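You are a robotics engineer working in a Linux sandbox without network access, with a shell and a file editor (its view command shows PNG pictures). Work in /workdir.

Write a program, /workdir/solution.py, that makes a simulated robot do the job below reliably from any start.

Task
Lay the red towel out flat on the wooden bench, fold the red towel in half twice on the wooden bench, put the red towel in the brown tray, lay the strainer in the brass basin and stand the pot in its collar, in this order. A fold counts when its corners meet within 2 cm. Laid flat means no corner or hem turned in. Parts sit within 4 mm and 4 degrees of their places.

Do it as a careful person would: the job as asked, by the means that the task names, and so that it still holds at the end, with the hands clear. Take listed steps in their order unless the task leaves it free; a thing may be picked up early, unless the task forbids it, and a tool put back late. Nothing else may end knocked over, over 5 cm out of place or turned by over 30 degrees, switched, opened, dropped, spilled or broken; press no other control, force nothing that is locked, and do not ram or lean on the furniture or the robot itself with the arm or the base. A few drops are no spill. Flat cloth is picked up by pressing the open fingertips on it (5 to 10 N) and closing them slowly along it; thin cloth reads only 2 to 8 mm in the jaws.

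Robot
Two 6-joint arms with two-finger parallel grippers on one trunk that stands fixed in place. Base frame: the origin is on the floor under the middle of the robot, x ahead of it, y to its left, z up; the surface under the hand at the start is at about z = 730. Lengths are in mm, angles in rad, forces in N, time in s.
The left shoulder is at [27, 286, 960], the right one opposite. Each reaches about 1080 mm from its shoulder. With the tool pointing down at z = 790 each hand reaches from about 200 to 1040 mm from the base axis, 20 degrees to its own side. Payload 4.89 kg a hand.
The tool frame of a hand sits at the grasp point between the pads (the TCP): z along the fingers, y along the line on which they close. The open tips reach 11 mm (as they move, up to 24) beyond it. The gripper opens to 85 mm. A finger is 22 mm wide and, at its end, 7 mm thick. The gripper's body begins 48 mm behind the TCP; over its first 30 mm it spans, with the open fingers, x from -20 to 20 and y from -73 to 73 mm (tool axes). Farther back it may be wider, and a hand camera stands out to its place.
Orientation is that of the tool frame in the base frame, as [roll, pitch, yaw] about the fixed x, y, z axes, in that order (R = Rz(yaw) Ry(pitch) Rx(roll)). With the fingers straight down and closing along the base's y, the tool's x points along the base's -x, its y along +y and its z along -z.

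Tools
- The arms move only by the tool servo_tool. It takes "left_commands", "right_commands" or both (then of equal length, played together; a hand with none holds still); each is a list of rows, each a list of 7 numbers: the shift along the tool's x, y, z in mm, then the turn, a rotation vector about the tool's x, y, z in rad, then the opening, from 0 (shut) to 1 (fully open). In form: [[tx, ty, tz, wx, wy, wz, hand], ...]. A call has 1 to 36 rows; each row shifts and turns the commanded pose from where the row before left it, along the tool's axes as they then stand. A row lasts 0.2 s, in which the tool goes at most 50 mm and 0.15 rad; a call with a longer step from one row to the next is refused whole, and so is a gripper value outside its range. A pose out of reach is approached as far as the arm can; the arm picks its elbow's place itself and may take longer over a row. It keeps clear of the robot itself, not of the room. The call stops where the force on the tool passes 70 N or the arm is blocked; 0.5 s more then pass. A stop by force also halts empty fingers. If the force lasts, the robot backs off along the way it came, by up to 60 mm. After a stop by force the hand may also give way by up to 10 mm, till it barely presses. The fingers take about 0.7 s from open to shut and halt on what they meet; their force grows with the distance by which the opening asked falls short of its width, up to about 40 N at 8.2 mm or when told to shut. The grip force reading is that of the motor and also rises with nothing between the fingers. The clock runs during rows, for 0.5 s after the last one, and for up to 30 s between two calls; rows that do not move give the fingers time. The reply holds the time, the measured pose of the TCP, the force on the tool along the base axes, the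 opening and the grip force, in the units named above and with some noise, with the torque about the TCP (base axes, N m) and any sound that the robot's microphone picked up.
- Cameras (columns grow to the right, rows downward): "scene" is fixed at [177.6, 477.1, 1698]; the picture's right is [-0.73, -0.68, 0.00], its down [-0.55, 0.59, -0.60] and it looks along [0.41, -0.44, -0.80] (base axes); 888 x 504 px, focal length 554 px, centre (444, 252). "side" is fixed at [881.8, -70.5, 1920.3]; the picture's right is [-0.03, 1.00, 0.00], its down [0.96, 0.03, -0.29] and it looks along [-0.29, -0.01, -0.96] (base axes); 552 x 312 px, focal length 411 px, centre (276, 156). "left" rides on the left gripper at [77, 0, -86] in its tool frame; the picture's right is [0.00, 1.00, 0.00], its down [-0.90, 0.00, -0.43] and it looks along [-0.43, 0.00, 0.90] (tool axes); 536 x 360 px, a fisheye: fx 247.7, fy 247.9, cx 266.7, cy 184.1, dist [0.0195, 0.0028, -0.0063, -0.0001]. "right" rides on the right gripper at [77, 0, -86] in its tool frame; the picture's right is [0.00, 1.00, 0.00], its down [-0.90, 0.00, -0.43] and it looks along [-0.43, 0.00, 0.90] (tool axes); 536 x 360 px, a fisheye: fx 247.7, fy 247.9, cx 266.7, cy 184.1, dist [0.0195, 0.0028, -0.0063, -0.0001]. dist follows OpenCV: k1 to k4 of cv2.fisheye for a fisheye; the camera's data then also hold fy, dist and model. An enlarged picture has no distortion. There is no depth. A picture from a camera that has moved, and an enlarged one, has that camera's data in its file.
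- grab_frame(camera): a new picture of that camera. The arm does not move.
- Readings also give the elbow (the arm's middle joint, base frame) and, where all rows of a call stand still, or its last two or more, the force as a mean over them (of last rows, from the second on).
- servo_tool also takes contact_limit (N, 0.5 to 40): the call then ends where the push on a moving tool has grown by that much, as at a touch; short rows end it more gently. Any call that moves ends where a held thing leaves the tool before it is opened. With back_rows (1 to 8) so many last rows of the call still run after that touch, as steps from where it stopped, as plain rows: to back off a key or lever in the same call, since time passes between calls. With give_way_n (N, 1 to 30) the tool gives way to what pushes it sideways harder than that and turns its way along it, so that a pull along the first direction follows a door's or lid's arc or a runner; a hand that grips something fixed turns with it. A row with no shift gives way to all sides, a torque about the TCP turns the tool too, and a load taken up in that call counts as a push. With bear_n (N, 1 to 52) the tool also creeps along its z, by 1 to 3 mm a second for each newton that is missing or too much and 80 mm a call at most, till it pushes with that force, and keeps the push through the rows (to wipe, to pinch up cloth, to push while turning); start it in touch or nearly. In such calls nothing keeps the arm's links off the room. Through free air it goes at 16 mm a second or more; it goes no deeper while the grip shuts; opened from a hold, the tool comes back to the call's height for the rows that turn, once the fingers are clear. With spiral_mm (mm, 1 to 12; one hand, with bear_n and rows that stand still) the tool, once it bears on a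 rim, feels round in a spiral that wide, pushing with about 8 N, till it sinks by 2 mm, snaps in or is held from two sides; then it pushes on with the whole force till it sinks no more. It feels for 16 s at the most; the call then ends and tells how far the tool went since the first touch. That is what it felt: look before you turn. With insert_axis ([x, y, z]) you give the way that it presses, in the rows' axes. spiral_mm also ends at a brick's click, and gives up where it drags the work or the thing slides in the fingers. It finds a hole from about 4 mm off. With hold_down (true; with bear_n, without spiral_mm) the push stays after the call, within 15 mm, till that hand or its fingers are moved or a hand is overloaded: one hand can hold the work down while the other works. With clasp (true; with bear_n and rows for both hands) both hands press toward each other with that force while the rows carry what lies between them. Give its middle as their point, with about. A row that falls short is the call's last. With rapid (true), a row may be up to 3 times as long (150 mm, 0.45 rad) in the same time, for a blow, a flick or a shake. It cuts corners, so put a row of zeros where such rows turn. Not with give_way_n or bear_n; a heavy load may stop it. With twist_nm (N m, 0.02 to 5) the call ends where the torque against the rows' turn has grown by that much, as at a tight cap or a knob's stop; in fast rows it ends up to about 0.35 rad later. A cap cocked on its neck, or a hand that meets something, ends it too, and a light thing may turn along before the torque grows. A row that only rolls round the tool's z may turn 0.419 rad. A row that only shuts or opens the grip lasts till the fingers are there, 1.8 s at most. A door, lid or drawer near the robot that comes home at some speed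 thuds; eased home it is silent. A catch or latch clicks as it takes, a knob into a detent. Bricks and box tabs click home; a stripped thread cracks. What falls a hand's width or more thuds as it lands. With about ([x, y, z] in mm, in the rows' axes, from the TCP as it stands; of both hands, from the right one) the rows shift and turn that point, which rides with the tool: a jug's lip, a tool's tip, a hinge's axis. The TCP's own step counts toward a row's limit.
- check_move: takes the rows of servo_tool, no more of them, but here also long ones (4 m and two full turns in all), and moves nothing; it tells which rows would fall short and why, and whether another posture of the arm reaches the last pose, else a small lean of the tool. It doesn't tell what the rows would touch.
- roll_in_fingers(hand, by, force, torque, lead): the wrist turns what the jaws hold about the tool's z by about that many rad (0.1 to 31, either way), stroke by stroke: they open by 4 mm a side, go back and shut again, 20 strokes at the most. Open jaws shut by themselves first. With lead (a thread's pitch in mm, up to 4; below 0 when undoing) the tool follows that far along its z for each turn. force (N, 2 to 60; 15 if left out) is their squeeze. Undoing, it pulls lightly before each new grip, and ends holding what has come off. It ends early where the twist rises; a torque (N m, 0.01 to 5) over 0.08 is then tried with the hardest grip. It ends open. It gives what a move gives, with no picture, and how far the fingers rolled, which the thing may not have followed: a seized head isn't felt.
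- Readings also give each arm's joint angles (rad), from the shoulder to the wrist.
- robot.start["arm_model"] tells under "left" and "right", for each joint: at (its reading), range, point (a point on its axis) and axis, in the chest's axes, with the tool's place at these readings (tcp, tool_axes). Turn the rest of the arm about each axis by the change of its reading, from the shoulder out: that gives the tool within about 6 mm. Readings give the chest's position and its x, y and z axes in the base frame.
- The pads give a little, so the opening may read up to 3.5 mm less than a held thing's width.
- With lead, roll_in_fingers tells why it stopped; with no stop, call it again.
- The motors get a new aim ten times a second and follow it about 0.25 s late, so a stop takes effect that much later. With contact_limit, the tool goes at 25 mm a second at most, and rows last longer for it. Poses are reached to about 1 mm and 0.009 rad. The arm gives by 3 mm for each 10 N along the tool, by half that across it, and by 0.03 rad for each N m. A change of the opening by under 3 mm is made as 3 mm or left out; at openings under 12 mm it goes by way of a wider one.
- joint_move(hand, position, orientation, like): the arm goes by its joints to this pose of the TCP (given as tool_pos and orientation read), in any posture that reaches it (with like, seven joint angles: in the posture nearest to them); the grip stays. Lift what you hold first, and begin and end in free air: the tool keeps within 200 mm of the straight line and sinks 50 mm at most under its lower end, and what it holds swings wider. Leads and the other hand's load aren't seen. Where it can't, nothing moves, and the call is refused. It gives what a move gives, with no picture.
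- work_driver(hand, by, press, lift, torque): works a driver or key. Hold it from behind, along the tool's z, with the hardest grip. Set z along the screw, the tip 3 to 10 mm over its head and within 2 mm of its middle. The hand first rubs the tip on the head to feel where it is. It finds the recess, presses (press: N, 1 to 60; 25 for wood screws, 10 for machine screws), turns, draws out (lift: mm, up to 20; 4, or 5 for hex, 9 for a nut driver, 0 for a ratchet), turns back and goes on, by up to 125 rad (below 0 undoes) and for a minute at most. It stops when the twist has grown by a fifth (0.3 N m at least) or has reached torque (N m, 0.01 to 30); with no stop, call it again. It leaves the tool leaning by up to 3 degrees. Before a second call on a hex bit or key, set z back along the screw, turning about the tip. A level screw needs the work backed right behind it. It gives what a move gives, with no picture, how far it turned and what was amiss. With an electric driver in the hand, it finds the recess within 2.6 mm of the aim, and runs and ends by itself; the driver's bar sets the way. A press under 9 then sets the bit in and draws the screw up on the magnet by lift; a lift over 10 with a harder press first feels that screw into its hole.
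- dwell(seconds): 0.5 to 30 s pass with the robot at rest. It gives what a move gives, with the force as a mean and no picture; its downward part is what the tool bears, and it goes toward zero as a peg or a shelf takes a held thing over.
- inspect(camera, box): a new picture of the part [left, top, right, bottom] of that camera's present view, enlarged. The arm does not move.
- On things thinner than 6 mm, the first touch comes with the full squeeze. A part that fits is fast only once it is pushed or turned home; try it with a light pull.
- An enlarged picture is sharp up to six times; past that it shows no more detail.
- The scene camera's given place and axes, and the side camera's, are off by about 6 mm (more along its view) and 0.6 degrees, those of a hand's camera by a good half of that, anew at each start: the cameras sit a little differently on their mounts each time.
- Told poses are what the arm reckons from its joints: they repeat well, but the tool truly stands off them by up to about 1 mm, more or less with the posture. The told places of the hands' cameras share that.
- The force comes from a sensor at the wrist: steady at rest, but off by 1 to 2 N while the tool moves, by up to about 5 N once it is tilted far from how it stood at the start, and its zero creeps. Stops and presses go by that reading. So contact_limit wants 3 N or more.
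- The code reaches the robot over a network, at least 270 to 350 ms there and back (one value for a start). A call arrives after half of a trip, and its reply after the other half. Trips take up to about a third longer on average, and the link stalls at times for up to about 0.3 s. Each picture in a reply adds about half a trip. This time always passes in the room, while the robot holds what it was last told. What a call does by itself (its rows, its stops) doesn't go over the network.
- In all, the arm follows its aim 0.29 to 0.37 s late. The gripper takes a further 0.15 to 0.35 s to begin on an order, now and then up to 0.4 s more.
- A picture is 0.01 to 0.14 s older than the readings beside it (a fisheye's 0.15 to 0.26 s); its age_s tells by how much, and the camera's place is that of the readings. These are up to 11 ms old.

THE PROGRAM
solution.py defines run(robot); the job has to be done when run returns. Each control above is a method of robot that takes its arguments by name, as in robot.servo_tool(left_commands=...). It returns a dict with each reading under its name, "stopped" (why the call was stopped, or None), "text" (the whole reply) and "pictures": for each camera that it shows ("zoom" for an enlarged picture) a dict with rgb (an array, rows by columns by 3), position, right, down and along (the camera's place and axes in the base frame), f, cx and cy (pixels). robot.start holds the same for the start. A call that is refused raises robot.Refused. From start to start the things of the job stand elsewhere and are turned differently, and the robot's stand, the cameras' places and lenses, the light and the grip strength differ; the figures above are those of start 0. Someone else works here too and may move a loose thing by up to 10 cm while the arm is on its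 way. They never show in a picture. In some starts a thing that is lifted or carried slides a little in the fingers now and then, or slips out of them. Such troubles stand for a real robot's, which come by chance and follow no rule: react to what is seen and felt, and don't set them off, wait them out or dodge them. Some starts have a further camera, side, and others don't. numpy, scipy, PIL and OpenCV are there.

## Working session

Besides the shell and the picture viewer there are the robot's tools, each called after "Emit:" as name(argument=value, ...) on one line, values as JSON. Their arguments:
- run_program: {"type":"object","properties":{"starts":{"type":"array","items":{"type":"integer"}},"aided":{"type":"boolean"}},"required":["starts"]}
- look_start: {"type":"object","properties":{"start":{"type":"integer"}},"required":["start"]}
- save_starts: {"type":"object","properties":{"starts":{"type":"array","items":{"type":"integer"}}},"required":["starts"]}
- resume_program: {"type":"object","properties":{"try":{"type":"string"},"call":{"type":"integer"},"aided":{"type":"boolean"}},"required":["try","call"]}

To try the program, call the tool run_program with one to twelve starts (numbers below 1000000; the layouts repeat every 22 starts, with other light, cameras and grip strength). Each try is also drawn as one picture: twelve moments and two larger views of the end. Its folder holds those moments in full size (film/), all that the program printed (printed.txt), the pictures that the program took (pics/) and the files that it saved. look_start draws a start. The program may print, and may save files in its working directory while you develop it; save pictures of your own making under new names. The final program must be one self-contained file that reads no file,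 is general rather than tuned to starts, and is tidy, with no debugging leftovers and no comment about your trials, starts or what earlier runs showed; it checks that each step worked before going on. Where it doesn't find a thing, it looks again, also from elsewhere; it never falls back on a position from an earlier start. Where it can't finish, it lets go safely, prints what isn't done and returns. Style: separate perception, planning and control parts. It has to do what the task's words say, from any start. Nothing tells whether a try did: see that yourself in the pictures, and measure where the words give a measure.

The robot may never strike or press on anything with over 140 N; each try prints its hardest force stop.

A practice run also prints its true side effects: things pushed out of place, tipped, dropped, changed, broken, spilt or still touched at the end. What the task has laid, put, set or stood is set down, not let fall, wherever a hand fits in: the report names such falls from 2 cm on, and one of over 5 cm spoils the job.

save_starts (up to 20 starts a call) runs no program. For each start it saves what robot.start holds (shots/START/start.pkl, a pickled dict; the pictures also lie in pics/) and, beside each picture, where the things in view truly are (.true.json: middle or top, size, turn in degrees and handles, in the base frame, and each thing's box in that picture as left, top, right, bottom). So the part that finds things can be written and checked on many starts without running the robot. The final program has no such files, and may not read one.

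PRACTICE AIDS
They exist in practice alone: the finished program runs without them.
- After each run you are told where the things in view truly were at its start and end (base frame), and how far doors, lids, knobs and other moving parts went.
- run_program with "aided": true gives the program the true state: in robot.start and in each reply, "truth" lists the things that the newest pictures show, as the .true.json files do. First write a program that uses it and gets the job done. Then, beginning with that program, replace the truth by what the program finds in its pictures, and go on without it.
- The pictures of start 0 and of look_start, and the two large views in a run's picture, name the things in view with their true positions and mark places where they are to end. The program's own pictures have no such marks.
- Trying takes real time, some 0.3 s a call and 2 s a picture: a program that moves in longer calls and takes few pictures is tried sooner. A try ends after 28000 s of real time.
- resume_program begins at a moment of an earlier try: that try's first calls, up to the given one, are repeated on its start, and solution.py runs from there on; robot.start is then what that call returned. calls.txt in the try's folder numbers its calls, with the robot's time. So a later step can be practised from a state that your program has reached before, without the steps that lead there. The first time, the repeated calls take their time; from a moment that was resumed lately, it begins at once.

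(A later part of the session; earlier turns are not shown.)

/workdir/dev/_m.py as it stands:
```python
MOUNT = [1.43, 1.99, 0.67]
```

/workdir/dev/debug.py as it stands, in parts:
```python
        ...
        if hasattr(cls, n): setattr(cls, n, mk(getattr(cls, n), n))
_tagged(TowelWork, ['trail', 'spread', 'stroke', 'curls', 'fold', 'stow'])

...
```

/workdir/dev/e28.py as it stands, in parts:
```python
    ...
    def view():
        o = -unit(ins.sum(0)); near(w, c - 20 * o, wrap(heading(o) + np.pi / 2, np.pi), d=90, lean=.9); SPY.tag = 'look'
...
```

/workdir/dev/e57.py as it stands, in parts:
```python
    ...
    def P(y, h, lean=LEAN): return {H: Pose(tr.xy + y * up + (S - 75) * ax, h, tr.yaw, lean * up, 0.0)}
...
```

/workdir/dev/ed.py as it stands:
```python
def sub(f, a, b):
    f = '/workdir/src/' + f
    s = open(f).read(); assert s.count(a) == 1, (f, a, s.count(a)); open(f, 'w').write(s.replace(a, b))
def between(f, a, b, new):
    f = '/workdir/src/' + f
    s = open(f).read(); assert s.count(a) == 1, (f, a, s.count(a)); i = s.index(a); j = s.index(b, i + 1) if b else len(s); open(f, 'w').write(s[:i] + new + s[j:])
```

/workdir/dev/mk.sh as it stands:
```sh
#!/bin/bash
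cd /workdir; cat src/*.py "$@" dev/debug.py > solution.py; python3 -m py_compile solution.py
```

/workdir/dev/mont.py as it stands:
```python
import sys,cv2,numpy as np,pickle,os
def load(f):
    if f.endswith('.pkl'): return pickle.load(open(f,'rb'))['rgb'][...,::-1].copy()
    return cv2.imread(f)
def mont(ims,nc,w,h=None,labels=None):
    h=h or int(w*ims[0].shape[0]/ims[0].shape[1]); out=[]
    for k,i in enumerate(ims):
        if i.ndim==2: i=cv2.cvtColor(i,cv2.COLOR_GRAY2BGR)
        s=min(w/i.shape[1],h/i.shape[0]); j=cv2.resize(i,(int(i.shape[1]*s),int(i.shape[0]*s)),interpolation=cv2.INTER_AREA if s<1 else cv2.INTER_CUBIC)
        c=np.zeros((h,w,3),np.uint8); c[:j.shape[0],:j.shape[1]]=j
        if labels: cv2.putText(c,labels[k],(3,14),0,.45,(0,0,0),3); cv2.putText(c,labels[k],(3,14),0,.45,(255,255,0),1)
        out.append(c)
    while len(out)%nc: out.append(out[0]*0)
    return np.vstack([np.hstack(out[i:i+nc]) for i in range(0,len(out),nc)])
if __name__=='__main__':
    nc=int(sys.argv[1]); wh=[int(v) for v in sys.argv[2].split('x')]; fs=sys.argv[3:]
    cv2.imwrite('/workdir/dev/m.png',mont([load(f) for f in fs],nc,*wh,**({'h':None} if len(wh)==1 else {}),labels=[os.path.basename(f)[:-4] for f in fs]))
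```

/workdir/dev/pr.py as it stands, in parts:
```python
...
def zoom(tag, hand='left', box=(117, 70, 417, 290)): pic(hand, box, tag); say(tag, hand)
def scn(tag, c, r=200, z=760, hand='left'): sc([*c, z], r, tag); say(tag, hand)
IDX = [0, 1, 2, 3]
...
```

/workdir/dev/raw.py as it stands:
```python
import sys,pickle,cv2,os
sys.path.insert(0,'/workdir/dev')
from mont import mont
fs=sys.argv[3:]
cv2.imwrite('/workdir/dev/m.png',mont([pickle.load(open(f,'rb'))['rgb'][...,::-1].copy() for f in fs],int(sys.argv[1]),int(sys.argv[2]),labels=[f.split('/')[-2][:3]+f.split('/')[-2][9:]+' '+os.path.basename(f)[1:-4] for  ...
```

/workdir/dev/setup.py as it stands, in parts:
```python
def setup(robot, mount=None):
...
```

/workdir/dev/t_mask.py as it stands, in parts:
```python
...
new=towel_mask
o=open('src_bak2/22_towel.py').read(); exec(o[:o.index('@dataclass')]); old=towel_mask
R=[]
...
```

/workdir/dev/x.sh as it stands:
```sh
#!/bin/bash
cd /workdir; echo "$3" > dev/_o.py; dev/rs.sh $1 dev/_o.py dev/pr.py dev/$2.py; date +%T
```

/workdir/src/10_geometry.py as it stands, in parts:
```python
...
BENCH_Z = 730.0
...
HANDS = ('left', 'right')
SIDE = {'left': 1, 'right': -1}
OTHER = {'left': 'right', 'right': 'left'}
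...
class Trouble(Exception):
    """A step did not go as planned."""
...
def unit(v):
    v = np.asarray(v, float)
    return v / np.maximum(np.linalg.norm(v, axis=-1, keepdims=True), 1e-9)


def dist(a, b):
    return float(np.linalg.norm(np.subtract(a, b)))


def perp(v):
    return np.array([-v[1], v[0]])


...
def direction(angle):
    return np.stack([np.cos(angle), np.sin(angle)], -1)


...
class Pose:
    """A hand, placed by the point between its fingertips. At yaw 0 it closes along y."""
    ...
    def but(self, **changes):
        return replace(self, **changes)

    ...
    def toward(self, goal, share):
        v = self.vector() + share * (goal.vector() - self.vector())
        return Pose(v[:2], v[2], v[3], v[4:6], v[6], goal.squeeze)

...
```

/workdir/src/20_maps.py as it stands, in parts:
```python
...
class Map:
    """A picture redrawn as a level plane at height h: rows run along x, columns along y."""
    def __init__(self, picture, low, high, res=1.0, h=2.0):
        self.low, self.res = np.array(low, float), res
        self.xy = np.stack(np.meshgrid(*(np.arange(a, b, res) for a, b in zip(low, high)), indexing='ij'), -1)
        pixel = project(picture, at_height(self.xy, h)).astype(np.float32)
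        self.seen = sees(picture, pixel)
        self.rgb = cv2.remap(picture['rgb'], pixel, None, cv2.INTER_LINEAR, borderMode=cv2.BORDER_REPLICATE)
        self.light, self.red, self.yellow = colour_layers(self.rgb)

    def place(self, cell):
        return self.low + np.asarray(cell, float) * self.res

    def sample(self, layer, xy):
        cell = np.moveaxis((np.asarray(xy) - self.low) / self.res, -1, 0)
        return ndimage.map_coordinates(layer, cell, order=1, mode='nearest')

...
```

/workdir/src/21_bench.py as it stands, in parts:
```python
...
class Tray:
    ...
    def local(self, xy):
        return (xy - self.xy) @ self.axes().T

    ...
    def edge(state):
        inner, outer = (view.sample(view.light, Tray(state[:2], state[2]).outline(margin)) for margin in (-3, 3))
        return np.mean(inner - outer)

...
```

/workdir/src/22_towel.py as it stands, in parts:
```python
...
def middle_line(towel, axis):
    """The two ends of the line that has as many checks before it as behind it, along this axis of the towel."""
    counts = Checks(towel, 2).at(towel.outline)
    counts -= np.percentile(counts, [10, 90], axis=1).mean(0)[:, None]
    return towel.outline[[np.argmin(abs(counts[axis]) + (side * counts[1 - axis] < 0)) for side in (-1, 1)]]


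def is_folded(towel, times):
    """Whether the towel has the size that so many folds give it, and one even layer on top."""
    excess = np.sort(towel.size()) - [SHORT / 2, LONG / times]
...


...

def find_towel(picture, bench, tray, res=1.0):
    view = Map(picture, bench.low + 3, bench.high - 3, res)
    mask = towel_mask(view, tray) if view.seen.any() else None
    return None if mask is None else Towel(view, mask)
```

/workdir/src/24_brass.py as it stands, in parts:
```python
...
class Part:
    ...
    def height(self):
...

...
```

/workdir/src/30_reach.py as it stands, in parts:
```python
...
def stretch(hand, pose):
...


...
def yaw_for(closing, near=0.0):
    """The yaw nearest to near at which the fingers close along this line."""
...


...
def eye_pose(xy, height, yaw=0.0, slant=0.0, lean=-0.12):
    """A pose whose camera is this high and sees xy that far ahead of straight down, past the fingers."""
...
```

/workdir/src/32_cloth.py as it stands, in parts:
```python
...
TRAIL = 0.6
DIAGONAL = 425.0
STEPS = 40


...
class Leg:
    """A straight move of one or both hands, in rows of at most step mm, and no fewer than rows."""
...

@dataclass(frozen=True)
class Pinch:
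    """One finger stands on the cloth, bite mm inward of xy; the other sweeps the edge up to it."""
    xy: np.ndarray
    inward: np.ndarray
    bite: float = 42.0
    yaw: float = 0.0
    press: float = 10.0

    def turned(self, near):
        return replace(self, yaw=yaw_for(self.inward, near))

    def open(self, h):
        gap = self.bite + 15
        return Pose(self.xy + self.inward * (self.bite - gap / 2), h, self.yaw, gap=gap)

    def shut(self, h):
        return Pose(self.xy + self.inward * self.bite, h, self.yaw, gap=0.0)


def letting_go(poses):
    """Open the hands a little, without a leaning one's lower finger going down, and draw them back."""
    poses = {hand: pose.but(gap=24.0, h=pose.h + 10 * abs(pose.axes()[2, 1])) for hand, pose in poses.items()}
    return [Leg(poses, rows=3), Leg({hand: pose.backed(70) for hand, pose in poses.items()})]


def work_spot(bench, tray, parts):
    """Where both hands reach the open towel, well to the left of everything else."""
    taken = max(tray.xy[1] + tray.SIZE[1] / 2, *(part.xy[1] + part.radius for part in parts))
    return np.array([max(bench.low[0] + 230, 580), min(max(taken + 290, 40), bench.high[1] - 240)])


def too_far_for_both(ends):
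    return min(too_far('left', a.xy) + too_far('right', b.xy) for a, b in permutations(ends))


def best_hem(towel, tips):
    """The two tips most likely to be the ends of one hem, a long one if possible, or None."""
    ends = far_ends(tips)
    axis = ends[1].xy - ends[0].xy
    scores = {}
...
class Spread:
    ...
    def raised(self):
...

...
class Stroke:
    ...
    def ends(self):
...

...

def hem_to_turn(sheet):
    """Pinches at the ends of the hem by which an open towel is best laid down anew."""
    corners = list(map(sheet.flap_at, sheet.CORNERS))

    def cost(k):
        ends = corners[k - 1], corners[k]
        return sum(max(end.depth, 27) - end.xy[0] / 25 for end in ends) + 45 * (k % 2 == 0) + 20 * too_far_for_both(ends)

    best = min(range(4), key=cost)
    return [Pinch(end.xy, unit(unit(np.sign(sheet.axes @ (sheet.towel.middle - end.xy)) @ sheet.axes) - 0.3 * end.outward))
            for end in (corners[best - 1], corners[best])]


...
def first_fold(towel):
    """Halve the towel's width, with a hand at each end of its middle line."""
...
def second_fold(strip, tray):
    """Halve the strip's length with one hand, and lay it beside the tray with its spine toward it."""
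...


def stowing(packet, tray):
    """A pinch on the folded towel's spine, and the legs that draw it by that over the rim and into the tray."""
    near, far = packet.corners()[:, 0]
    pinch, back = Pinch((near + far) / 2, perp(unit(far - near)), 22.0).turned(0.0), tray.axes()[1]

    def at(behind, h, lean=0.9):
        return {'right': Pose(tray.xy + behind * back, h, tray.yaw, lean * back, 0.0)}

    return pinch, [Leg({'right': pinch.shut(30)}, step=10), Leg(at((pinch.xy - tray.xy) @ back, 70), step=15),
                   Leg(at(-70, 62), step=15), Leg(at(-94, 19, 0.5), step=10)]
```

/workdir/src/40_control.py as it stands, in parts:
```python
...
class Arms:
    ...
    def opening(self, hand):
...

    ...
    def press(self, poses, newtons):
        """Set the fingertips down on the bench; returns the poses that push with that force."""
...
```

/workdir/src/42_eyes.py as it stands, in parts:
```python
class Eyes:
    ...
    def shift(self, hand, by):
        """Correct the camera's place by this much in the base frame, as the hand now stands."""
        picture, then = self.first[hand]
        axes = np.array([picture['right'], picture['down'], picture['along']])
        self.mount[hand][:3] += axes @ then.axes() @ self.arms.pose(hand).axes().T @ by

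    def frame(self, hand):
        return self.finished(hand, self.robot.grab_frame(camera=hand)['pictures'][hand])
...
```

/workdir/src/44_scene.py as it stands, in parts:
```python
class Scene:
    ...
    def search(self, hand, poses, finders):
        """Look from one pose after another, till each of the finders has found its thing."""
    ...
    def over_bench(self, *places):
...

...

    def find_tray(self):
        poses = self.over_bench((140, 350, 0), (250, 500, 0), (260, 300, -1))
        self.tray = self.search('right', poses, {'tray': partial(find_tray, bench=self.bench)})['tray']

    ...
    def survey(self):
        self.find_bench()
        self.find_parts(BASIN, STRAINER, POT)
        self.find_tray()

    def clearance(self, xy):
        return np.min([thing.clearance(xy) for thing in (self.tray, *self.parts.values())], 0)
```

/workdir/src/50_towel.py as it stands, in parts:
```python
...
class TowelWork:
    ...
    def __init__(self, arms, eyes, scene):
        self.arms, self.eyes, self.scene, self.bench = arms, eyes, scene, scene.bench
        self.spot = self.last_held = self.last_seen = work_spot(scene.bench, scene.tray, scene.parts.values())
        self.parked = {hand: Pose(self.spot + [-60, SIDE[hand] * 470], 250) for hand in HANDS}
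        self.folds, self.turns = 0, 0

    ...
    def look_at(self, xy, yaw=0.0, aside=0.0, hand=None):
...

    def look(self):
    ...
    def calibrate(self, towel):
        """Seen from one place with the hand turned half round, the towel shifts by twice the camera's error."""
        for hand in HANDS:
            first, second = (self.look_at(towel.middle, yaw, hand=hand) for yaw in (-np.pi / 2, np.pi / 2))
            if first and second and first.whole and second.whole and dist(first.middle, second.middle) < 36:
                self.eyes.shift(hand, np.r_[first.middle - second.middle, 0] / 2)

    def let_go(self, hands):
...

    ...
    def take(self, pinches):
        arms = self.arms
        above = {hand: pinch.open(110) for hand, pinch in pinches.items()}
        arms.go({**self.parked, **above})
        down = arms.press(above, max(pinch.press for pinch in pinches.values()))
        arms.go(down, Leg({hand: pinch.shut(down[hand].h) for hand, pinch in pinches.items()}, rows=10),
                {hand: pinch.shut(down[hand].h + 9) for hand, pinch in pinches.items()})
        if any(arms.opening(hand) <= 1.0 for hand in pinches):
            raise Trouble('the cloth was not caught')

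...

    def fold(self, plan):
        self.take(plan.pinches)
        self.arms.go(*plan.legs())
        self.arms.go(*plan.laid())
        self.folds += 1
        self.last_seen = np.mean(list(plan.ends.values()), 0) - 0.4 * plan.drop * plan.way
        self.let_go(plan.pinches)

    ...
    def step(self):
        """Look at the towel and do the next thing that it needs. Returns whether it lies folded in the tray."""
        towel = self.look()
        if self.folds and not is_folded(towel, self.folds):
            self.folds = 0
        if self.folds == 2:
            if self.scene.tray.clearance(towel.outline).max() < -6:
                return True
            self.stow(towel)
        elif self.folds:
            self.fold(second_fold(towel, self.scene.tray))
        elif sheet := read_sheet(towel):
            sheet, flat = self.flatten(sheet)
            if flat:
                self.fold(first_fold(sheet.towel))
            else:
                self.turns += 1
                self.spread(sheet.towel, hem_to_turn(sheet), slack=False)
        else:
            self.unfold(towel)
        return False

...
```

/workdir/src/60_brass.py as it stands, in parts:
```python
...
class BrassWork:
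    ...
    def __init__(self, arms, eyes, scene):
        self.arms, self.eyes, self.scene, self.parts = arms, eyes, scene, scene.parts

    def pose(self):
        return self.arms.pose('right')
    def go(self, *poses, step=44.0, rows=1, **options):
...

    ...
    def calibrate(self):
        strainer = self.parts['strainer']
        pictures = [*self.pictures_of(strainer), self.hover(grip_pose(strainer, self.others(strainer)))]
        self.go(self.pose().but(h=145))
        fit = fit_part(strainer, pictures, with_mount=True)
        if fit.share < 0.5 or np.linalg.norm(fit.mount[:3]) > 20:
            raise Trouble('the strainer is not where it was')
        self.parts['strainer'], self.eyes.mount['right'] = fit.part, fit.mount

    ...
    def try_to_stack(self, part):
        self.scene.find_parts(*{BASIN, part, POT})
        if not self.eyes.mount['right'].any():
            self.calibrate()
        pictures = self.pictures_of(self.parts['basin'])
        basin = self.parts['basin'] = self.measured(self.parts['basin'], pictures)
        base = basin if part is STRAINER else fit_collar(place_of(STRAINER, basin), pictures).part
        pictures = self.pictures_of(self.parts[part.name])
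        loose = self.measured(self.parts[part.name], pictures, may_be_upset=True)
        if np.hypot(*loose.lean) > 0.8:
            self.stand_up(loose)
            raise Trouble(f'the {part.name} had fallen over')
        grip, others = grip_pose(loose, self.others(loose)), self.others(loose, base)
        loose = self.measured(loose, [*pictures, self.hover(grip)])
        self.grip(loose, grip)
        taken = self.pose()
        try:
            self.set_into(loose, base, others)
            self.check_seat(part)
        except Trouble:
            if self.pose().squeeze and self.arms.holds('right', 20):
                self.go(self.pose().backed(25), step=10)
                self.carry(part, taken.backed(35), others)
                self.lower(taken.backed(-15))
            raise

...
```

```bash
cd /workdir && awk '/^pic 16 /,/^pic 22 /' runs/084_start154/log.txt | cut -c1-190; echo; awk '/^pic 19 /,/^pic 21 /' runs/084_start164/log.txt | cut -c1-190; python3 dev/raw.py 4 380 runs/084_start154/p01[67]* runs/084_start154/p02[12]*
```

```text
pic 16 stroke [[406, 193, 742], [389, -200, 731], [668, -218, 731], [687, 172, 747]] 0.98 754.0
-- read_sheet (np.float64(1.01), [(17, -88, 'T'), (11, -86, 'T'), (8, -135, 'T'), (7, -97, 'T')])
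== spread
  [340] t=165.5 l [679.4, 165.8, 129.1] F[-0.8, 0.1, 0.6] g57.0 r [650.8, -210.5, 131.2] F[0.0, 0.6, -0.3] g56.7 
  [344] t=168.3 l [679.3, 165.2, 20.7] F[-0.2, -0.1, 2.1] g57.0 r [651.7, -211.3, 21.4] F[1.6, -1.1, 8.4] g61.6 
  [354] t=171.7 l [656.4, 147.2, 30.7] F[0.2, -0.3, 0.8] g1.8 r [634.2, -187.7, 33.0] F[1.8, -0.6, 3.1] g32.5 
  [361] t=174.0 l [656.8, 146.7, 114.2] F[-0.1, 0.1, 0.3] g1.8 r [634.2, -186.4, 113.3] F[0.1, 0.0, -0.6] g32.5 
  [373] t=178.0 l [529.6, 223.0, 360.1] F[0.1, 2.0, -1.8] g1.8 r [531.7, -139.4, 359.2] F[1.1, 0.8, 0.9] g32.5 
  [383] t=180.6 l [640.3, 223.8, 180.1] F[0.5, 1.3, -0.7] g1.8 r [639.3, -138.4, 179.3] F[1.3, 1.5, 0.8] g32.5 
  [400] t=183.9 l [445.1, 220.4, 30.2] F[0.1, 1.3, -0.3] g1.8 r [445.9, -134.6, 30.2] F[1.2, 0.6, 1.2] g32.5 
  [405] t=185.9 l [420.0, 246.1, 95.3] F[-1.3, 0.3, -1.5] g23.4 r [420.7, -164.4, 93.4] F[-0.4, 0.8, 1.4] g32.5 
  [409] t=191.3 l [647.5, 43.5, 404.0] F[0.3, -0.8, 0.2] g84.7 r [519.3, -427.2, 260.5] F[0.1, 0.6, -0.3] g85.0 
pic 17 spread [[703, 258, 742], [565, 89, 740], [797, 236, 731], [439, 230, 734]] 0.35 773.0
-- read_sheet (np.float64(0.37), None)
== trail
  [417] t=195.8 l [782.2, 237.5, 129.2] F[-0.7, -0.1, 0.9] g56.7 r [520.7, -427.1, 260.4] F[-0.6, 0.1, 0.5] g85.0 
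  [421] t=198.0 l [783.9, 236.6, 21.9] F[-1.4, -0.4, 5.0] g57.0 
  [431] t=201.4 l [753.6, 233.9, 31.1] F[0.5, -0.2, 0.3] g2.1 
  [464] t=209.8 l [580.2, 57.8, 265.0] F[0.0, 1.6, -1.8] g2.1 
  [475] t=212.7 l [580.6, 301.5, 31.4] F[0.7, 1.7, -1.1] g2.1 
  [481] t=214.7 l [579.9, 340.8, 94.0] F[0.0, 0.6, -1.6] g24.1 
  [484] t=218.6 l [647.4, 42.2, 403.8] F[0.6, 0.0, 0.0] g84.7 r [519.5, -427.4, 260.2] F[0.0, 0.2, 1.0] g85.0 
pic 18 trail [[548, -104, 752], [568, 81, 732], [565, 313, 731], [558, -62, 740]] 0.37 757.0
-- read_sheet (np.float64(0.38), None)
== spread
  [495] t=225.1 l [589.6, 284.3, 130.5] F[0.0, -0.1, 0.6] g58.8 r [567.1, -109.3, 129.1] F[-0.2, 0.2, 0.4] g57.0 
  [501] t=227.2 l [591.3, 284.9, 20.6] F[0.3, -0.1, 2.5] g58.8 r [565.8, -108.9, 21.5] F[-0.1, -0.3, 4.5] g57.0 
  [515] t=230.6 l [569.4, 265.7, 31.6] F[0.0, 0.9, -0.1] g5.6 r [563.5, -81.1, 31.0] F[0.1, 0.0, 0.2] g2.4 
  [520] t=232.0 l [569.4, 265.6, 113.8] F[-0.1, -0.1, -0.1] g5.6 r [563.3, -81.2, 114.3] F[-0.3, 1.0, -0.5] g2.4 
  [541] t=236.4 l [640.1, 216.4, 359.6] F[0.3, 1.2, -1.5] g5.2 r [639.4, -131.8, 357.3] F[1.6, 1.6, 0.5] g2.4 
  [559] t=240.4 l [639.9, 268.5, 358.1] F[0.3, -1.7, -0.9] g3.5 r [639.7, -183.4, 357.0] F[1.0, 4.6, 1.0] g2.4 stopped in row 16 (right hand): the force on the tool changed by as much as was
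  [567] t=242.8 l [507.6, 260.9, 314.2] F[0.5, -0.6, -0.4] g3.5 r [507.5, -177.6, 312.0] F[1.2, 2.8, 1.1] g2.4 
  [577] t=245.4 l [618.3, 260.2, 135.2] F[0.4, 0.4, -0.4] g3.5 r [617.1, -176.8, 131.5] F[1.1, 2.1, 1.6] g2.4 
  [591] t=249.0 l [468.5, 255.6, 29.4] F[-0.5, 0.7, -0.5] g3.1 r [470.3, -171.1, 30.5] F[0.7, 1.9, 1.5] g2.4 
  [599] t=250.9 l [442.0, 283.6, 93.0] F[-1.1, 1.0, -0.4] g24.1 r [448.6, -204.0, 92.7] F[-0.1, 1.1, 1.4] g24.1 
  [608] t=256.5 l [645.7, 42.9, 405.3] F[0.4, 0.4, -0.3] g82.9 r [521.5, -426.5, 261.4] F[0.4, 0.8, 0.1] g85.0 
pic 19 spread [[498, -191, 731], [642, 107, 731], [455, 294, 734], [682, -6, 734]] 0.57 756.0
-- read_sheet (np.float64(0.59), None)
== spread
  [614] t=261.6 l [456.3, 282.5, 129.5] F[0.7, -0.3, 0.2] g56.7 r [664.4, -6.3, 126.9] F[0.1, 0.0, 1.0] g56.3 
  [619] t=263.8 l [455.3, 281.2, 21.6] F[-0.8, 1.3, 3.0] g57.0 r [666.6, -6.6, 21.1] F[-0.1, 0.1, 3.1] g56.3 
  [631] t=267.2 l [455.5, 254.0, 30.9] F[-0.7, 0.4, 0.2] g2.1 r [636.7, -7.2, 30.5] F[0.0, 0.0, 0.1] g2.4 
  [637] t=268.5 l [455.2, 254.0, 114.2] F[0.0, -0.1, -0.2] g2.1 r [637.7, -6.5, 114.2] F[0.3, 0.4, -0.7] g2.4 
  [652] t=273.1 l [641.2, 203.2, 356.6] F[-0.3, 1.9, -1.2] g1.8 r [639.4, -110.6, 361.5] F[0.9, 1.4, 0.6] g2.4 
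  [662] t=276.4 l [640.5, 240.1, 357.3] F[-0.2, 0.0, -1.5] g1.8 r [640.1, -147.8, 361.7] F[0.4, 2.8, 0.6] g2.4 stopped in row 12 (left hand): the force on the tool changed by as much as was 
  [669] t=278.6 l [526.2, 232.6, 349.1] F[-0.6, 2.0, -1.2] g1.8 r [526.1, -140.6, 353.8] F[0.5, 0.7, 0.5] g2.4 
  [677] t=281.2 l [636.6, 233.6, 170.2] F[1.3, 1.2, -1.7] g1.8 r [635.7, -140.7, 172.5] F[1.3, 0.9, 0.4] g2.4 
  [691] t=284.8 l [451.2, 227.0, 29.6] F[-0.5, 1.5, -0.9] g1.8 r [447.9, -136.8, 30.0] F[0.4, 0.7, 1.8] g2.4 
  [697] t=287.0 l [429.8, 259.4, 92.7] F[-0.2, 1.7, -0.6] g23.4 r [416.1, -160.0, 92.1] F[0.4, 0.5, 1.3] g24.5 
  [701] t=292.6 l [648.7, 42.8, 404.5] F[0.0, 0.2, 0.3] g85.0 r [519.8, -426.6, 261.6] F[-0.2, -0.1, -0.2] g85.0 
pic 20 spread [[717, -187, 742], [472, -25, 734], [443, 233, 742], [448, -135, 747]] 0.55 751.0
-- read_sheet (np.float64(0.57), None)
== spread
  [706] t=296.5 l [447.5, 223.7, 128.9] F[0.9, 0.4, 0.2] g57.0 r [464.6, -145.6, 128.8] F[0.4, 0.5, 0.4] g57.7 
  [709] t=298.7 l [448.1, 224.3, 20.9] F[-1.4, -0.9, 5.7] g57.7 r [464.7, -147.3, 20.7] F[0.7, -0.3, 2.6] g57.7 
  [721] t=302.7 l [462.2, 200.5, 31.8] F[-0.1, -0.1, -0.6] g1.8 r [481.1, -123.3, 30.4] F[-0.7, 0.2, 0.0] g3.5 
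  [727] t=304.1 l [461.9, 200.5, 113.3] F[0.4, -0.7, 0.0] g1.8 r [480.8, -123.5, 114.2] F[0.3, 0.3, -0.7] g3.5 
  [741] t=307.9 l [640.1, 208.6, 357.4] F[0.3, 2.4, -1.7] g1.8 r [640.7, -120.1, 358.2] F[0.7, 0.9, 0.5] g3.5 
  [751] t=311.0 l [639.8, 244.1, 356.5] F[-0.9, -0.1, -1.1] g1.8 r [640.1, -156.6, 357.4] F[0.8, 3.0, 0.2] g3.5 stopped in row 12 (left hand): the force on the tool changed by as much as was
  [758] t=313.2 l [523.8, 237.2, 343.1] F[0.1, 1.1, -1.7] g1.8 r [523.5, -148.4, 344.5] F[0.7, 1.2, 1.0] g3.5 
  [769] t=315.8 l [632.4, 237.2, 162.8] F[0.6, 1.9, -1.5] g1.8 r [633.8, -148.6, 165.0] F[0.9, 1.0, 1.1] g3.5 
  [782] t=319.5 l [454.9, 231.6, 30.2] F[0.4, 1.5, -0.4] g1.8 r [452.5, -144.1, 31.1] F[0.4, 1.2, 1.4] g3.1 
  [788] t=321.5 l [433.3, 264.3, 92.6] F[-0.5, 1.7, -1.2] g23.4 r [427.7, -175.0, 93.6] F[0.0, 0.9, 0.8] g24.5 
  [795] t=324.5 l [646.0, 42.7, 406.2] F[0.3, 0.0, -0.4] g85.0 r [520.6, -426.1, 261.8] F[0.3, 0.2, 0.1] g85.0 
pic 21 spread [[686, -204, 734], [695, 191, 731], [441, 232, 751], [440, -128, 751]] 0.88 762.0
-- read_sheet (np.float64(0.91), [(29, -139, 'T'), (25, -88, 'T'), (13, 34, ''), (13, 97, 'T')])
== stroke
  [809] t=333.9 l [452.3, 109.9, 68.8] F[-0.8, 0.0, 0.2] g19.2 r [519.3, -426.6, 260.7] F[0.4, 0.1, -0.2] g85.0 
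  [823] t=342.1 l [682.9, -147.1, 25.5] F[0.2, 4.4, 6.3] g27.6 r [519.3, -426.9, 260.6] F[0.3, 0.4, 0.1] g85.0 
  [831] t=345.1 l [682.5, -172.4, 60.6] F[0.5, 0.9, -0.3] g75.9 r [519.4, -427.0, 260.5] F[0.0, -0.2, 0.1] g85.0 
  [836] t=348.1 l [646.2, 44.2, 404.4] F[0.1, 0.3, 0.2] g84.0 r [520.5, -427.0, 260.6] F[0.0, 0.2, -0.3] g85.0 
pic 22 stroke [[688, -199, 741], [695, 191, 731], [433, 236, 742], [408, -154, 746]] 0.91 749.0

pic 19 hang2 [[317, 97, 795], [313, 63, 756], [316, 63, 752], [326, 84, 760]] 0.08 962.0
ST hang2 [[317, 97, 795], [313, 63, 756], [316, 63, 752], [326, 84, 760]]
  [519] t=211.7 r [396.8, -247.9, 30.7] F[0.4, 0.2, -0.2] g3.7 
  [529] t=213.8 r [398.4, -287.2, 93.8] F[0.0, 0.7, -1.5] g23.5 
  [532] t=216.4 l [520.4, 565.1, 261.5] F[-0.3, 0.1, -0.2] g85.3 r [458.0, -168.4, 405.3] F[-0.1, 0.3, -1.4] g85.3 
pic 20 f2 [[316, -97, 747], [317, -72, 731], [319, -61, 732], [328, -67, 743]] 0.25 757.0
-- is_folded (2, np.False_, array([167., 214.]), np.float64(0.259), np.float64(0.225))
-- read_sheet (np.float64(0.26), None)
== trail
  [537] t=220.4 l [518.9, 564.8, 260.7] F[0.3, -0.7, 0.0] g85.3 r [463.4, -238.2, 129.7] F[0.2, 0.8, -0.3] g56.8 
  [541] t=222.7 r [463.3, -237.6, 22.2] F[-0.5, -0.9, 5.4] g57.1 
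  [564] t=226.8 r [439.0, -222.2, 31.4] F[-0.2, 0.6, -1.2] g3.7 
  [608] t=235.1 r [581.3, 79.1, 266.0] F[-0.1, 0.2, -1.3] g3.7 
  [623] t=238.1 r [580.6, -162.4, 33.6] F[-0.9, 5.7, 6.9] g3.1 
  [630] t=240.3 r [580.1, -203.6, 94.4] F[0.1, 0.5, -1.5] g23.5 
  [634] t=244.7 l [646.4, 96.2, 404.6] F[-0.4, 0.1, 0.0] g85.3 r [520.5, -374.3, 260.3] F[-0.3, 0.3, -1.6] g84.7 
pic 21 trail [[590, 31, 737], [540, 31, 732], [575, 41, 731], [618, 33, 743]] 0.26 766.0
```

View /workdir/dev/m.png

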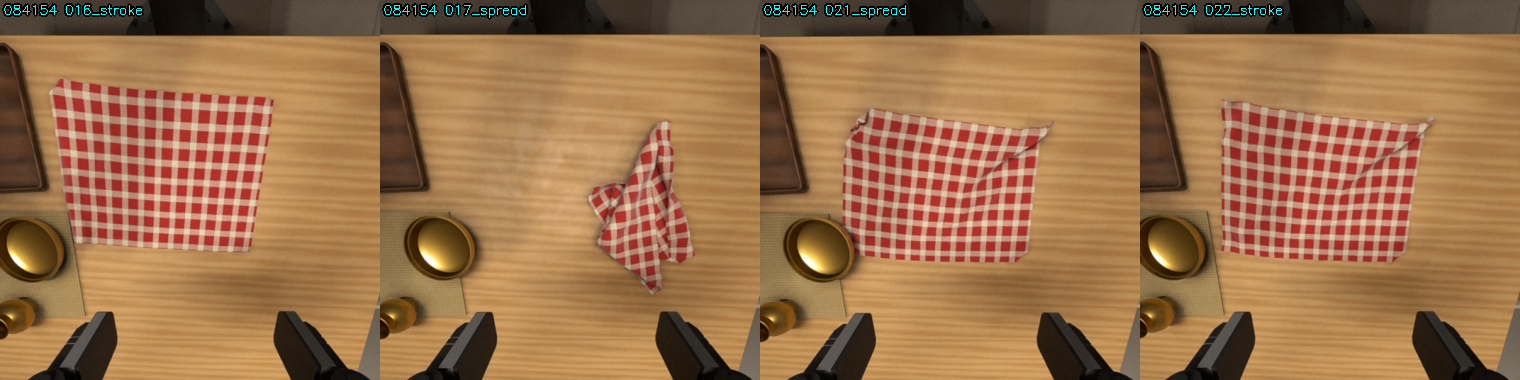

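```bash
cd /workdir && python3 - <<'EOF'
exec(open('dev/ed.py').read())
between('32_cloth.py','def work_spot','def too_far_for_both','''def work_spot(bench, tray, parts):
    """Where both hands reach the open towel, well to the left of everything else."""
    taken = max(tray.xy[1] + tray.SIZE[1] / 2, *(part.xy[1] + part.radius + 55 for part in parts))
    return np.array([max(bench.low[0] + 230, 580), min(max(taken + 295, 40), bench.high[1] - 240)])


''')
sub('32_cloth.py','def hem_to_turn(sheet):','def hem_to_turn(sheet, scene):')
sub('32_cloth.py','''        return sum(max(end.depth, 27) - end.xy[0] / 25 for end in ends) + 45 * (k % 2 == 0) + 20 * too_far_for_both(ends)
''','''        hindered = too_far_for_both(ends) + sum(max(0, ROOM - scene.clearance(end.xy)) for end in ends)
        return sum(max(end.depth, 27) - end.xy[0] / 25 for end in ends) + 45 * (k % 2 == 0) + 20 * hindered
''')
sub('32_cloth.py','STEPS = 40\n','ROOM = 55.0\nSTEPS = 40\n')
sub('32_cloth.py','    press: float = 10.0\n','')
between('32_cloth.py','@dataclass(frozen=True)\nclass Ridge',None,'''@dataclass(frozen=True)
class Ridge:
    """Both fingers draw the cloth in alike, so that it rises to a ridge at xy."""
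    xy: np.ndarray
    yaw: float

    def open(self, h):
        return Pose(self.xy, h, self.yaw, gap=38.0)

    def shut(self, h):
        return Pose(self.xy, h, self.yaw, gap=0.0)


class FirstFold:
    """Lift the towel by the ends of its long middle line, let the halves hang together before the bench and draw
    them up over its edge. The strip's right end stays on the tray's corner, where a finger can get under it."""
    ALONG = direction(np.pi / 2 - 0.06)
    WAY = -perp(ALONG)

    def __init__(self, towel, bench, tray):
        right, left = middle_line(towel, 0)
        along = unit(left - right)
        self.pinches = {hand: Ridge(xy - 18 * SIDE[hand] * along, yaw_for(perp(along), -0.5 * SIDE[hand]))
                        for hand, xy in zip(HANDS, (left, right))}
        on_tray = tray.place([11, 125])
        self.ends = {'right': on_tray, 'left': on_tray + (dist(left, right) - 36) * self.ALONG}
        self.middle = on_tray + 180 * self.ALONG - 55 * self.WAY
        self.edge = on_tray[0] - bench.low[0]

    def before_end(self, by, h, lean=TRAIL):
        return {hand: Pose(self.ends[hand] - by * self.WAY, h + (hand == 'right') * Tray.RIM,
                           yaw_for(self.WAY, pinch.yaw), -lean * self.WAY, 0.0) for hand, pinch in self.pinches.items()}

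    def before_edge(self, h, lean):
        x = self.ends['right'][0] - self.edge - 30
        return {hand: pose.but(xy=np.array([x, pose.xy[1]]), h=h) for hand, pose in self.before_end(0, 0, lean).items()}

    def legs(self):
        return [Leg({hand: pinch.shut(175) for hand, pinch in self.pinches.items()}, step=20),
                Leg(self.before_edge(180, 0.3), step=25), Leg(self.before_edge(180, 0.3), rows=3),
                Leg(self.before_edge(75, 0.3), step=25)]

    def laid(self):
        return [Leg(self.before_end(self.edge - 40, 35), step=15), Leg(self.before_end(20, 20), step=18),
                Leg(self.before_end(0, 12), step=10)]


class SecondFold:
    """Take the strip's raised end flat between the fingers, by its corners, and lay these on the other two."""
    LEAN = 0.95
    ALLOWANCE = np.array([8.0, 7.0])

    def __init__(self, strip, tray):
        corners = strip.corners()
        self.corner, self.goal = strip.view.raised(corners[0, 0], Tray.RIM), corners[0, 1]
        self.way, self.entry = unit(self.goal - self.corner), tray.axes()[1]
        x, y = tray.local(self.corner)
        self.possible = -150 < x < -97 and 85 < y < 125
        self.under = tray.place([max(x + 22, -87), 131])
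        self.held = self.jaws(3, 28, 0.0)
        across = -perp(self.way)
        offset = np.array([across, -self.way]) @ (self.held.xy - self.corner) + self.ALLOWANCE
        self.end = Pose(self.goal + offset @ [across, self.way], 22, yaw_for(self.way), -self.LEAN * self.way, 0.0)
        self.middle = self.goal + 75 * across - 100 * self.way
        self.hand = min(HANDS, key=lambda hand: max(stretch(hand, pose) for pose in (self.held, self.end)))

    def jaws(self, ahead, h, gap=34.0):
        """The leaning hand, placed by the tip of its lower pad."""
        xy = self.under + (ahead + gap / 2 * np.cos(self.LEAN)) * self.entry
        return Pose(xy, h + gap / 2 * np.sin(self.LEAN), yaw_for(self.entry), self.LEAN * self.entry, gap)

    def taking(self):
        low = Tray.FLOOR + 6.5
        steps = ((self.jaws(-60, 100), 44), (self.jaws(-52, low + 12), 30), (self.jaws(-52, low), 8),
                 (self.jaws(-8, low), 10), (self.jaws(0, 21), 5))
        return [*(Leg({self.hand: pose}, step) for pose, step in steps),
                Leg({self.hand: self.held}, rows=6), Leg({self.hand: self.held}, rows=2)]

    def turning(self):
        radius, legs = dist(self.held.xy, self.end.xy) / 2, []
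        for share in np.linspace(0.05, 1, 20):
            pose = self.held.toward(self.end, 0.3 - 0.3 * np.cos(np.pi * share) + 0.4 * share)
            lean = self.LEAN * np.clip(1.6 - 3.2 * share, -1, 1) * self.way
            legs.append(Leg({self.hand: pose.but(h=pose.h + 0.75 * radius * np.sin(np.pi * share), lean=lean)}))
        return legs


def stowing(packet, tray):
    """A pinch on the folded towel's spine, and the legs that draw it by that over the rim and into the tray."""
    near, far = packet.corners()[:, 0]
    pinch = Pinch(near + 66 * unit(far - near), perp(unit(far - near)), 20.0).turned(0.0)

    def at(y, h, lean, step=15):
        return Leg({'right': Pose(tray.place([-6, y]), h, tray.yaw, lean * tray.axes()[1], 0.0)}, step)

    return pinch, [Leg({'right': pinch.shut(20)}, step=10), at(min(tray.local(pinch.xy)[1], 200), 44, 0.9),
                   at(80, 42, 0.9), at(-10, 42, 0.5), at(-80, 40, 0.3), at(-96, 15, 0.25, step=10)]


''')
sub('20_maps.py','self.low, self.res = np.array(low, float), res\n','self.low, self.res, self.h, self.eye = np.array(low, float), res, h, np.array(picture[\'position\'])\n')
sub('20_maps.py','''    def sample(self''','''    def raised(self, xy, h):
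        """Where a point of the map truly is if it lies at this height."""
        return xy + (self.eye[:2] - xy) * (h - self.h) / (self.eye[2] - BENCH_Z - self.h)

    def sample(self''')
sub('22_towel.py','Map(picture, bench.low + 3, bench.high - 3, res)','Map(picture, bench.low - [45, 0], bench.high - 3, res)')
sub('50_towel.py',"self.parked = {hand: Pose(self.spot + [-60, SIDE[hand] * 470], 250) for hand in HANDS}","self.parked = {'left': Pose(self.spot + [-60, 470], 250), 'right': Pose(self.bench.low + [280, 200], 280)}")
sub('50_towel.py',"down = arms.press(above, max(pinch.press for pinch in pinches.values()))","down = arms.press(above, min(12 + 5 * self.misses, 24))")
sub('50_towel.py',"""        if any(arms.opening(hand) <= 1.0 for hand in pinches):
""","""        if not all(1 < arms.opening(hand) < 14 for hand in pinches):
            self.misses += 1
""")
sub('50_towel.py',"self.folds, self.turns = 0, 0","self.folds = self.turns = self.misses = 0")
sub('50_towel.py',"hem_to_turn(sheet)","hem_to_turn(sheet, self.scene)")
between('50_towel.py','    def fold(self, plan)','    def stow','''    def fold_once(self, towel):
        self.scene.find_tray()
        plan = FirstFold(towel, self.bench, self.scene.tray)
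        self.take(plan.pinches)
        self.arms.go(*plan.legs(), *plan.laid())
        self.folds, self.last_seen = 1, plan.middle
        self.let_go(HANDS)

    def fold_again(self, strip):
        plan, self.folds = SecondFold(strip, self.scene.tray), 0
        if not plan.possible:
            raise Trouble('the end of the strip does not lie on the rim')
        self.arms.go({OTHER[plan.hand]: self.parked[OTHER[plan.hand]]}, *plan.taking())
        if self.arms.opening(plan.hand) <= 1:
            raise Trouble('the cloth was not caught')
        self.arms.go(*plan.turning())
        self.folds, self.last_seen = 2, plan.middle
        self.let_go([plan.hand])

''')
sub('50_towel.py','self.fold(second_fold(towel, self.scene.tray))','self.fold_again(towel)')
sub('50_towel.py','self.fold(first_fold(sheet.towel))','self.fold_once(sheet.towel)')
sub('50_towel.py','''        for hand in HANDS:
            first, second = (self.look_at(towel.middle, yaw, hand=hand) for yaw in (-np.pi / 2, np.pi / 2))
            if first and second and first.whole and second.whole and dist(first.middle, second.middle) < 36:
                self.eyes.shift(hand, np.r_[first.middle - second.middle, 0] / 2)
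''','''        first, second = (self.look_at(towel.middle, yaw, hand='left') for yaw in (-np.pi / 2, np.pi / 2))
        if first and second and first.whole and second.whole:
            self.eyes.shift('left', (first.middle - second.middle) / 2)
''')
sub('42_eyes.py','''        picture, then = self.first[hand]
        axes = np.array([picture['right'], picture['down'], picture['along']])
        self.mount[hand][:3] += axes @ then.axes() @ self.arms.pose(hand).axes().T @ by
''','''        picture, then = self.first[hand]
        axes = np.array([picture['right'], picture['down'], picture['along']])
        if np.linalg.norm(by) < 18:
            self.mount[hand][:3] += axes @ then.axes() @ self.arms.pose(hand).axes().T @ [*by, 0]
''')
sub('44_scene.py','''        self.find_tray()

''','''        self.find_tray()
        first, second = (self.find_tray(eye_pose(self.tray.xy, 450, yaw)) for yaw in (-np.pi / 2, np.pi / 2))
        self.eyes.shift('right', (first.xy - second.xy) / 2)
        self.tray = replace(second, xy=(first.xy + second.xy) / 2)

''')
between('44_scene.py','    def find_tray','    def find_towel','''    def find_tray(self, *poses):
        poses = poses or self.over_bench((140, 370, 0), (250, 500, 0), (260, 300, -1))
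        self.tray = self.search('right', poses, {'tray': partial(find_tray, bench=self.bench)})['tray']
        return self.tray

''')
sub('60_brass.py',"self.parts['strainer'], self.eyes.mount['right'] = fit.part, fit.mount","self.parts['strainer'], self.calibrated = fit.part, True\n        self.eyes.mount['right'] += fit.mount")
sub('60_brass.py',"if not self.eyes.mount['right'].any():","if not self.calibrated:")
sub('60_brass.py',"arms, eyes, scene, scene.parts\n","arms, eyes, scene, scene.parts\n        self.calibrated = False\n")
s=open('dev/debug.py').read().replace("'fold', 'stow'","'fold_once', 'fold_again', 'stow'"); open('dev/debug.py','w').write(s)
EOF
cat > dev/e58.py <<'EOF'
def run(robot):
    global IDX
    w = setup(robot, MOUNT); a = w.arms; t = w.look(); BOX = (167, 110, 367, 250)
    K = corners(); c = K[:, :2] - K[:, :2].mean(0); IDX = [np.argmax(c @ s) for s in ([-1, -1], [1, -1], [1, 1], [-1, 1])]
    tr = w.scene.find_tray(); plan = FirstFold(t, w.bench, tr); w.take(plan.pinches); a.go(*plan.legs()); scn('hang', plan.middle - [100, 0], 260, 750)
    a.go(*plan.laid()); w.let_go(HANDS); w.last_seen = plan.middle; t = w.look(); scn('laid', plan.middle, 260); print(is_folded(t, 1))
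    plan = SecondFold(t, tr); H = plan.hand; print(H, tr.local(plan.corner), plan.corner, plan.goal, corners()[IDX].tolist())
    L = plan.taking(); a.go(w.parked, *L[:3]); zoom('low', H, BOX); a.go(*L[3:]); zoom('shut', H, BOX); L = plan.turning()
    a.go(*L[:14]); scn('late', plan.middle, 200, 800, H); a.go(*L[14:]); w.let_go([H]); a.go(w.parked); scn('open', plan.middle, 130, 750, H)
EOF
dev/x.sh 084_start163 e58 ""
```

```text
12:09:16
```

Emit:
resume_program(try="084_start163", call=85, aided=true)

```text
start 163: the program ran to its end; ended at 330 s after 27 calls; force stops 0; side effects: none; picture: runs/094_start163/film.png
truly, at the start (base frame, mm): red towel middle [589.0, 153.0, 752.0], its own corners [[663.0, 59.0, 731.0], [564.0, 172.0, 733.0], [507.0, 108.0, 731.0], [686.0, 178.0, 731.0]], 20% lying open; wooden bench top [728.0, -270.0, 730.0], turned 90.0 degrees; towel tray top [451.0, -518.0, 735.0], turned -92.0 degrees; brass basin middle [705.0, -394.0, 755.0], turned -30.0 degrees; brass strainer middle [690.0, -613.0, 744.0], turned -91.0 degrees; brass water pot middle [826.0, -633.0, 783.0], turned -2.0 degrees; reed mat middle [728.0, -535.0, 732.0], turned -90.0 degrees; brown tray middle [451.0, -518.0, 741.0], turned -92.0 degrees
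truly, at the end (base frame, mm): red towel middle [416.0, -90.0, 737.0], its own corners [[358.0, 8.0, 732.0], [372.0, 19.0, 743.0], [371.0, 18.0, 751.0], [355.0, 6.0, 731.0]], 25% lying open; wooden bench top [728.0, -270.0, 730.0], turned 90.0 degrees; towel tray top [451.0, -517.0, 735.0], turned -93.0 degrees; brass basin middle [705.0, -394.0, 755.0], turned -30.0 degrees; brass strainer middle [690.0, -613.0, 744.0], turned -91.0 degrees; brass water pot middle [826.0, -633.0, 783.0], turned -2.0 degrees; reed mat middle [728.0, -535.0, 732.0], turned -90.0 degrees; brown tray middle [451.0, -517.0, 741.0], turned -93.0 degrees
hang [ 274. -406.] [-8, -5, 0, -9] [-401, -404, 0, 7] [-49, -57, -58, -53] 411 411 819.0 2.3
laid [ 336. -400.] [-15, -19, 0, 3] [-399, -407, 0, 0] [26, 27, 1, 7] 408 408 765.0 85.3
True
right [-118.30110234  114.55336513] [ 334.93837349 -398.2727002 ] [357.83923684   7.23375377] [[340.0, -392.0, 756.0], [336.0, -400.0, 757.0], [355.0, 7.0, 731.0], [358.0, 7.0, 737.0]]
low [ 336. -400.] [-15, -19, 0, 3] [-399, -407, 0, 0] [26, 27, 1, 7] 408 408 765.0 34.3
shut [ 345. -393.] [-15, -10, 0, 3] [-397, -400, 0, 0] [36, 32, 1, 7] 400 401 769.0 3.1
late [ 373. -106.] [7, 18, 0, 3] [-98, -112, 0, 0] [149, 152, 1, 7] 113 189 882.0 2.3
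open [371.  18.] [17, 16, 0, 3] [13, 12, 0, 2] [13, 21, 1, 2] 21 28 771.0 85.3
```

```bash
cd /workdir; python3 dev/raw.py 4 380 runs/094_start163/p00[3-9]*.pkl; grep -v ^pic runs/094_start163/log.txt | cut -c1-200 | tail -12
```

```text
  [27] t=282.9 l [564.5, 216.6, 30.8] F[0.2, 0.3, -1.0] g2.3 r [555.1, -162.0, 30.8] F[0.3, -0.2, -0.8] g2.3 
  [44] t=290.3 l [294.7, -15.6, 99.0] F[0.2, -0.8, 0.7] g2.3 r [294.5, -391.5, 98.0] F[-0.7, 0.0, -0.2] g2.3 
  [58] t=294.7 l [500.6, -15.7, 31.2] F[-1.0, -1.7, -0.7] g2.3 r [477.9, -394.2, 53.7] F[-1.9, -1.4, 0.8] g2.3 
  [63] t=296.7 l [539.5, -18.5, 94.8] F[-0.3, -1.1, -0.7] g24.4 r [516.9, -396.4, 116.8] F[-1.2, -0.7, 0.6] g24.4 
  [65] t=300.9 l [520.2, 510.7, 259.6] F[0.5, -0.4, 0.2] g85.3 r [487.2, -210.4, 405.7] F[-0.2, -0.6, -0.4] g84.8 
-- is_folded (1, np.True_, array([155., 415.]), np.float64(0.506), np.float64(0.004))
  [72] t=308.8 l [520.5, 509.4, 260.8] F[0.1, 0.3, -0.1] g85.3 r [364.8, -444.1, 38.6] F[0.8, -2.0, -1.5] g34.3 
  [81] t=313.4 r [366.6, -399.7, 42.0] F[0.6, -2.2, -1.8] g3.1 
  [101] t=319.6 r [389.7, -85.5, 157.9] F[-1.1, -0.3, 0.1] g2.3 
  [112] t=322.6 r [397.4, 10.7, 35.5] F[-1.6, -0.4, 0.2] g2.3 
  [116] t=324.5 r [400.3, 67.7, 84.0] F[-2.0, -0.9, 0.2] g23.9 
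  [119] t=329.1 l [520.6, 509.0, 260.9] F[1.0, -0.4, 0.1] g85.3 r [598.6, -678.9, 293.6] F[0.7, -0.2, -0.5] g85.3 
```

View /workdir/dev/m.png

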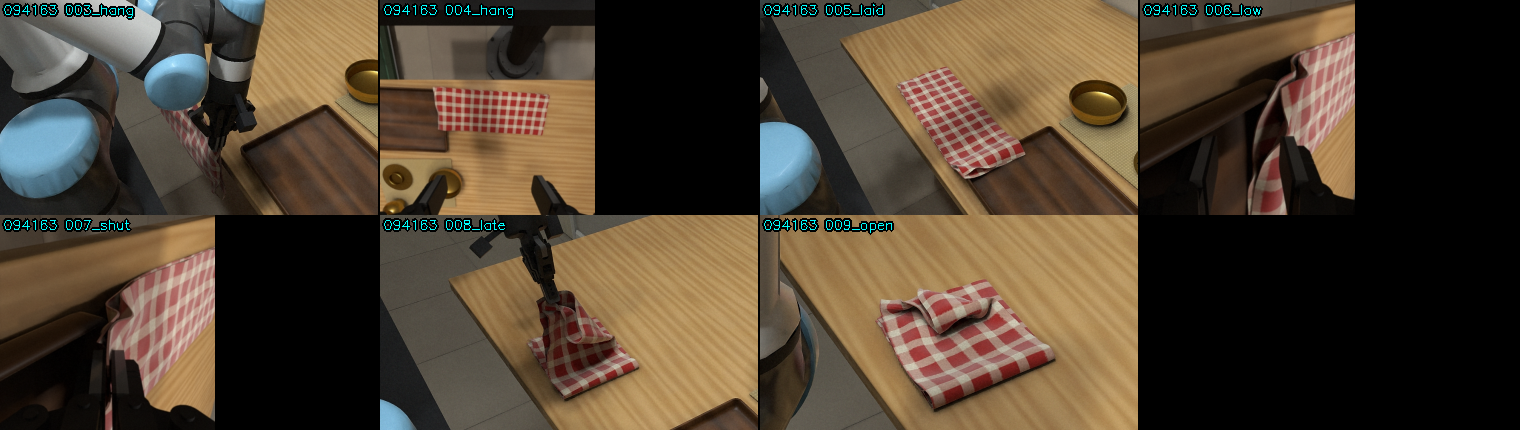

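```bash
cd /workdir && python3 - <<'EOF'
exec(open('dev/ed.py').read())
sub('32_cloth.py','tray.place([11, 125])','tray.place([-4, 122])')
EOF
cat > dev/e59.py <<'EOF'
def arc(plan, s, peak=.75, lag=0):
    p = plan.held.toward(plan.end, 0.3 - 0.3 * np.cos(np.pi * s) + 0.4 * s); R = dist(plan.held.xy, plan.end.xy) / 2
    return {plan.hand: p.but(h=p.h + peak * R * np.sin(np.pi * s), lean=plan.LEAN * np.clip(1.6 + lag - 3.2 * s, -1, 1) * plan.way)}
def run(robot):
    global IDX
    w = setup(robot, MOUNT); a = w.arms; t = w.look(); BOX = (167, 110, 367, 250)
    K = corners(); c = K[:, :2] - K[:, :2].mean(0); IDX = [np.argmax(c @ s) for s in ([-1, -1], [1, -1], [1, 1], [-1, 1])]
    tr = w.scene.find_tray(); plan = FirstFold(t, w.bench, tr); w.take(plan.pinches); a.go(*plan.legs(), *plan.laid()); w.let_go(HANDS); w.last_seen = plan.middle; t = w.look()
    plan = SecondFold(t, tr); H = plan.hand; print(H, tr.local(plan.corner), corners()[IDX].tolist())
    a.go(w.parked, *plan.taking()); zoom('shut', H, BOX)
    for v in VARS:
        if v == 'slow': a.go(*plan.turning())
        if v == 'fast': a.go(*[arc(plan, s) for s in (.1, .2, .3, .4, .5)], *[Leg(arc(plan, s), 48) for s in (.62, .81, 1)])
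        if v == 'rapid':
            a.go(*[arc(plan, s, lag=-.6) for s in (.1, .2, .3, .4, .45)]); P = [a.pose(H), *[arc(plan, s)[H].but(lean=l * plan.way) for s, l in ((.55, -.7), (.75, -.9), (.95, -.95), (.95, -.95))]]
            a.reading = robot.servo_tool(right_commands=list(map(a.row, P, P[1:])), rapid=True); a.go(arc(plan, 1))
        scn(v, plan.middle, 150, 760, H)
        if v != VARS[-1]: a.go(*[arc(plan, s) for s in np.linspace(.9, .04, 10)])
    w.let_go([H]); a.go(w.parked); scn('open', plan.middle, 130, 750, H)
EOF
dev/x.sh 084_start163 e59 "VARS=['slow','fast','rapid']"
```

```text
12:12:12
```

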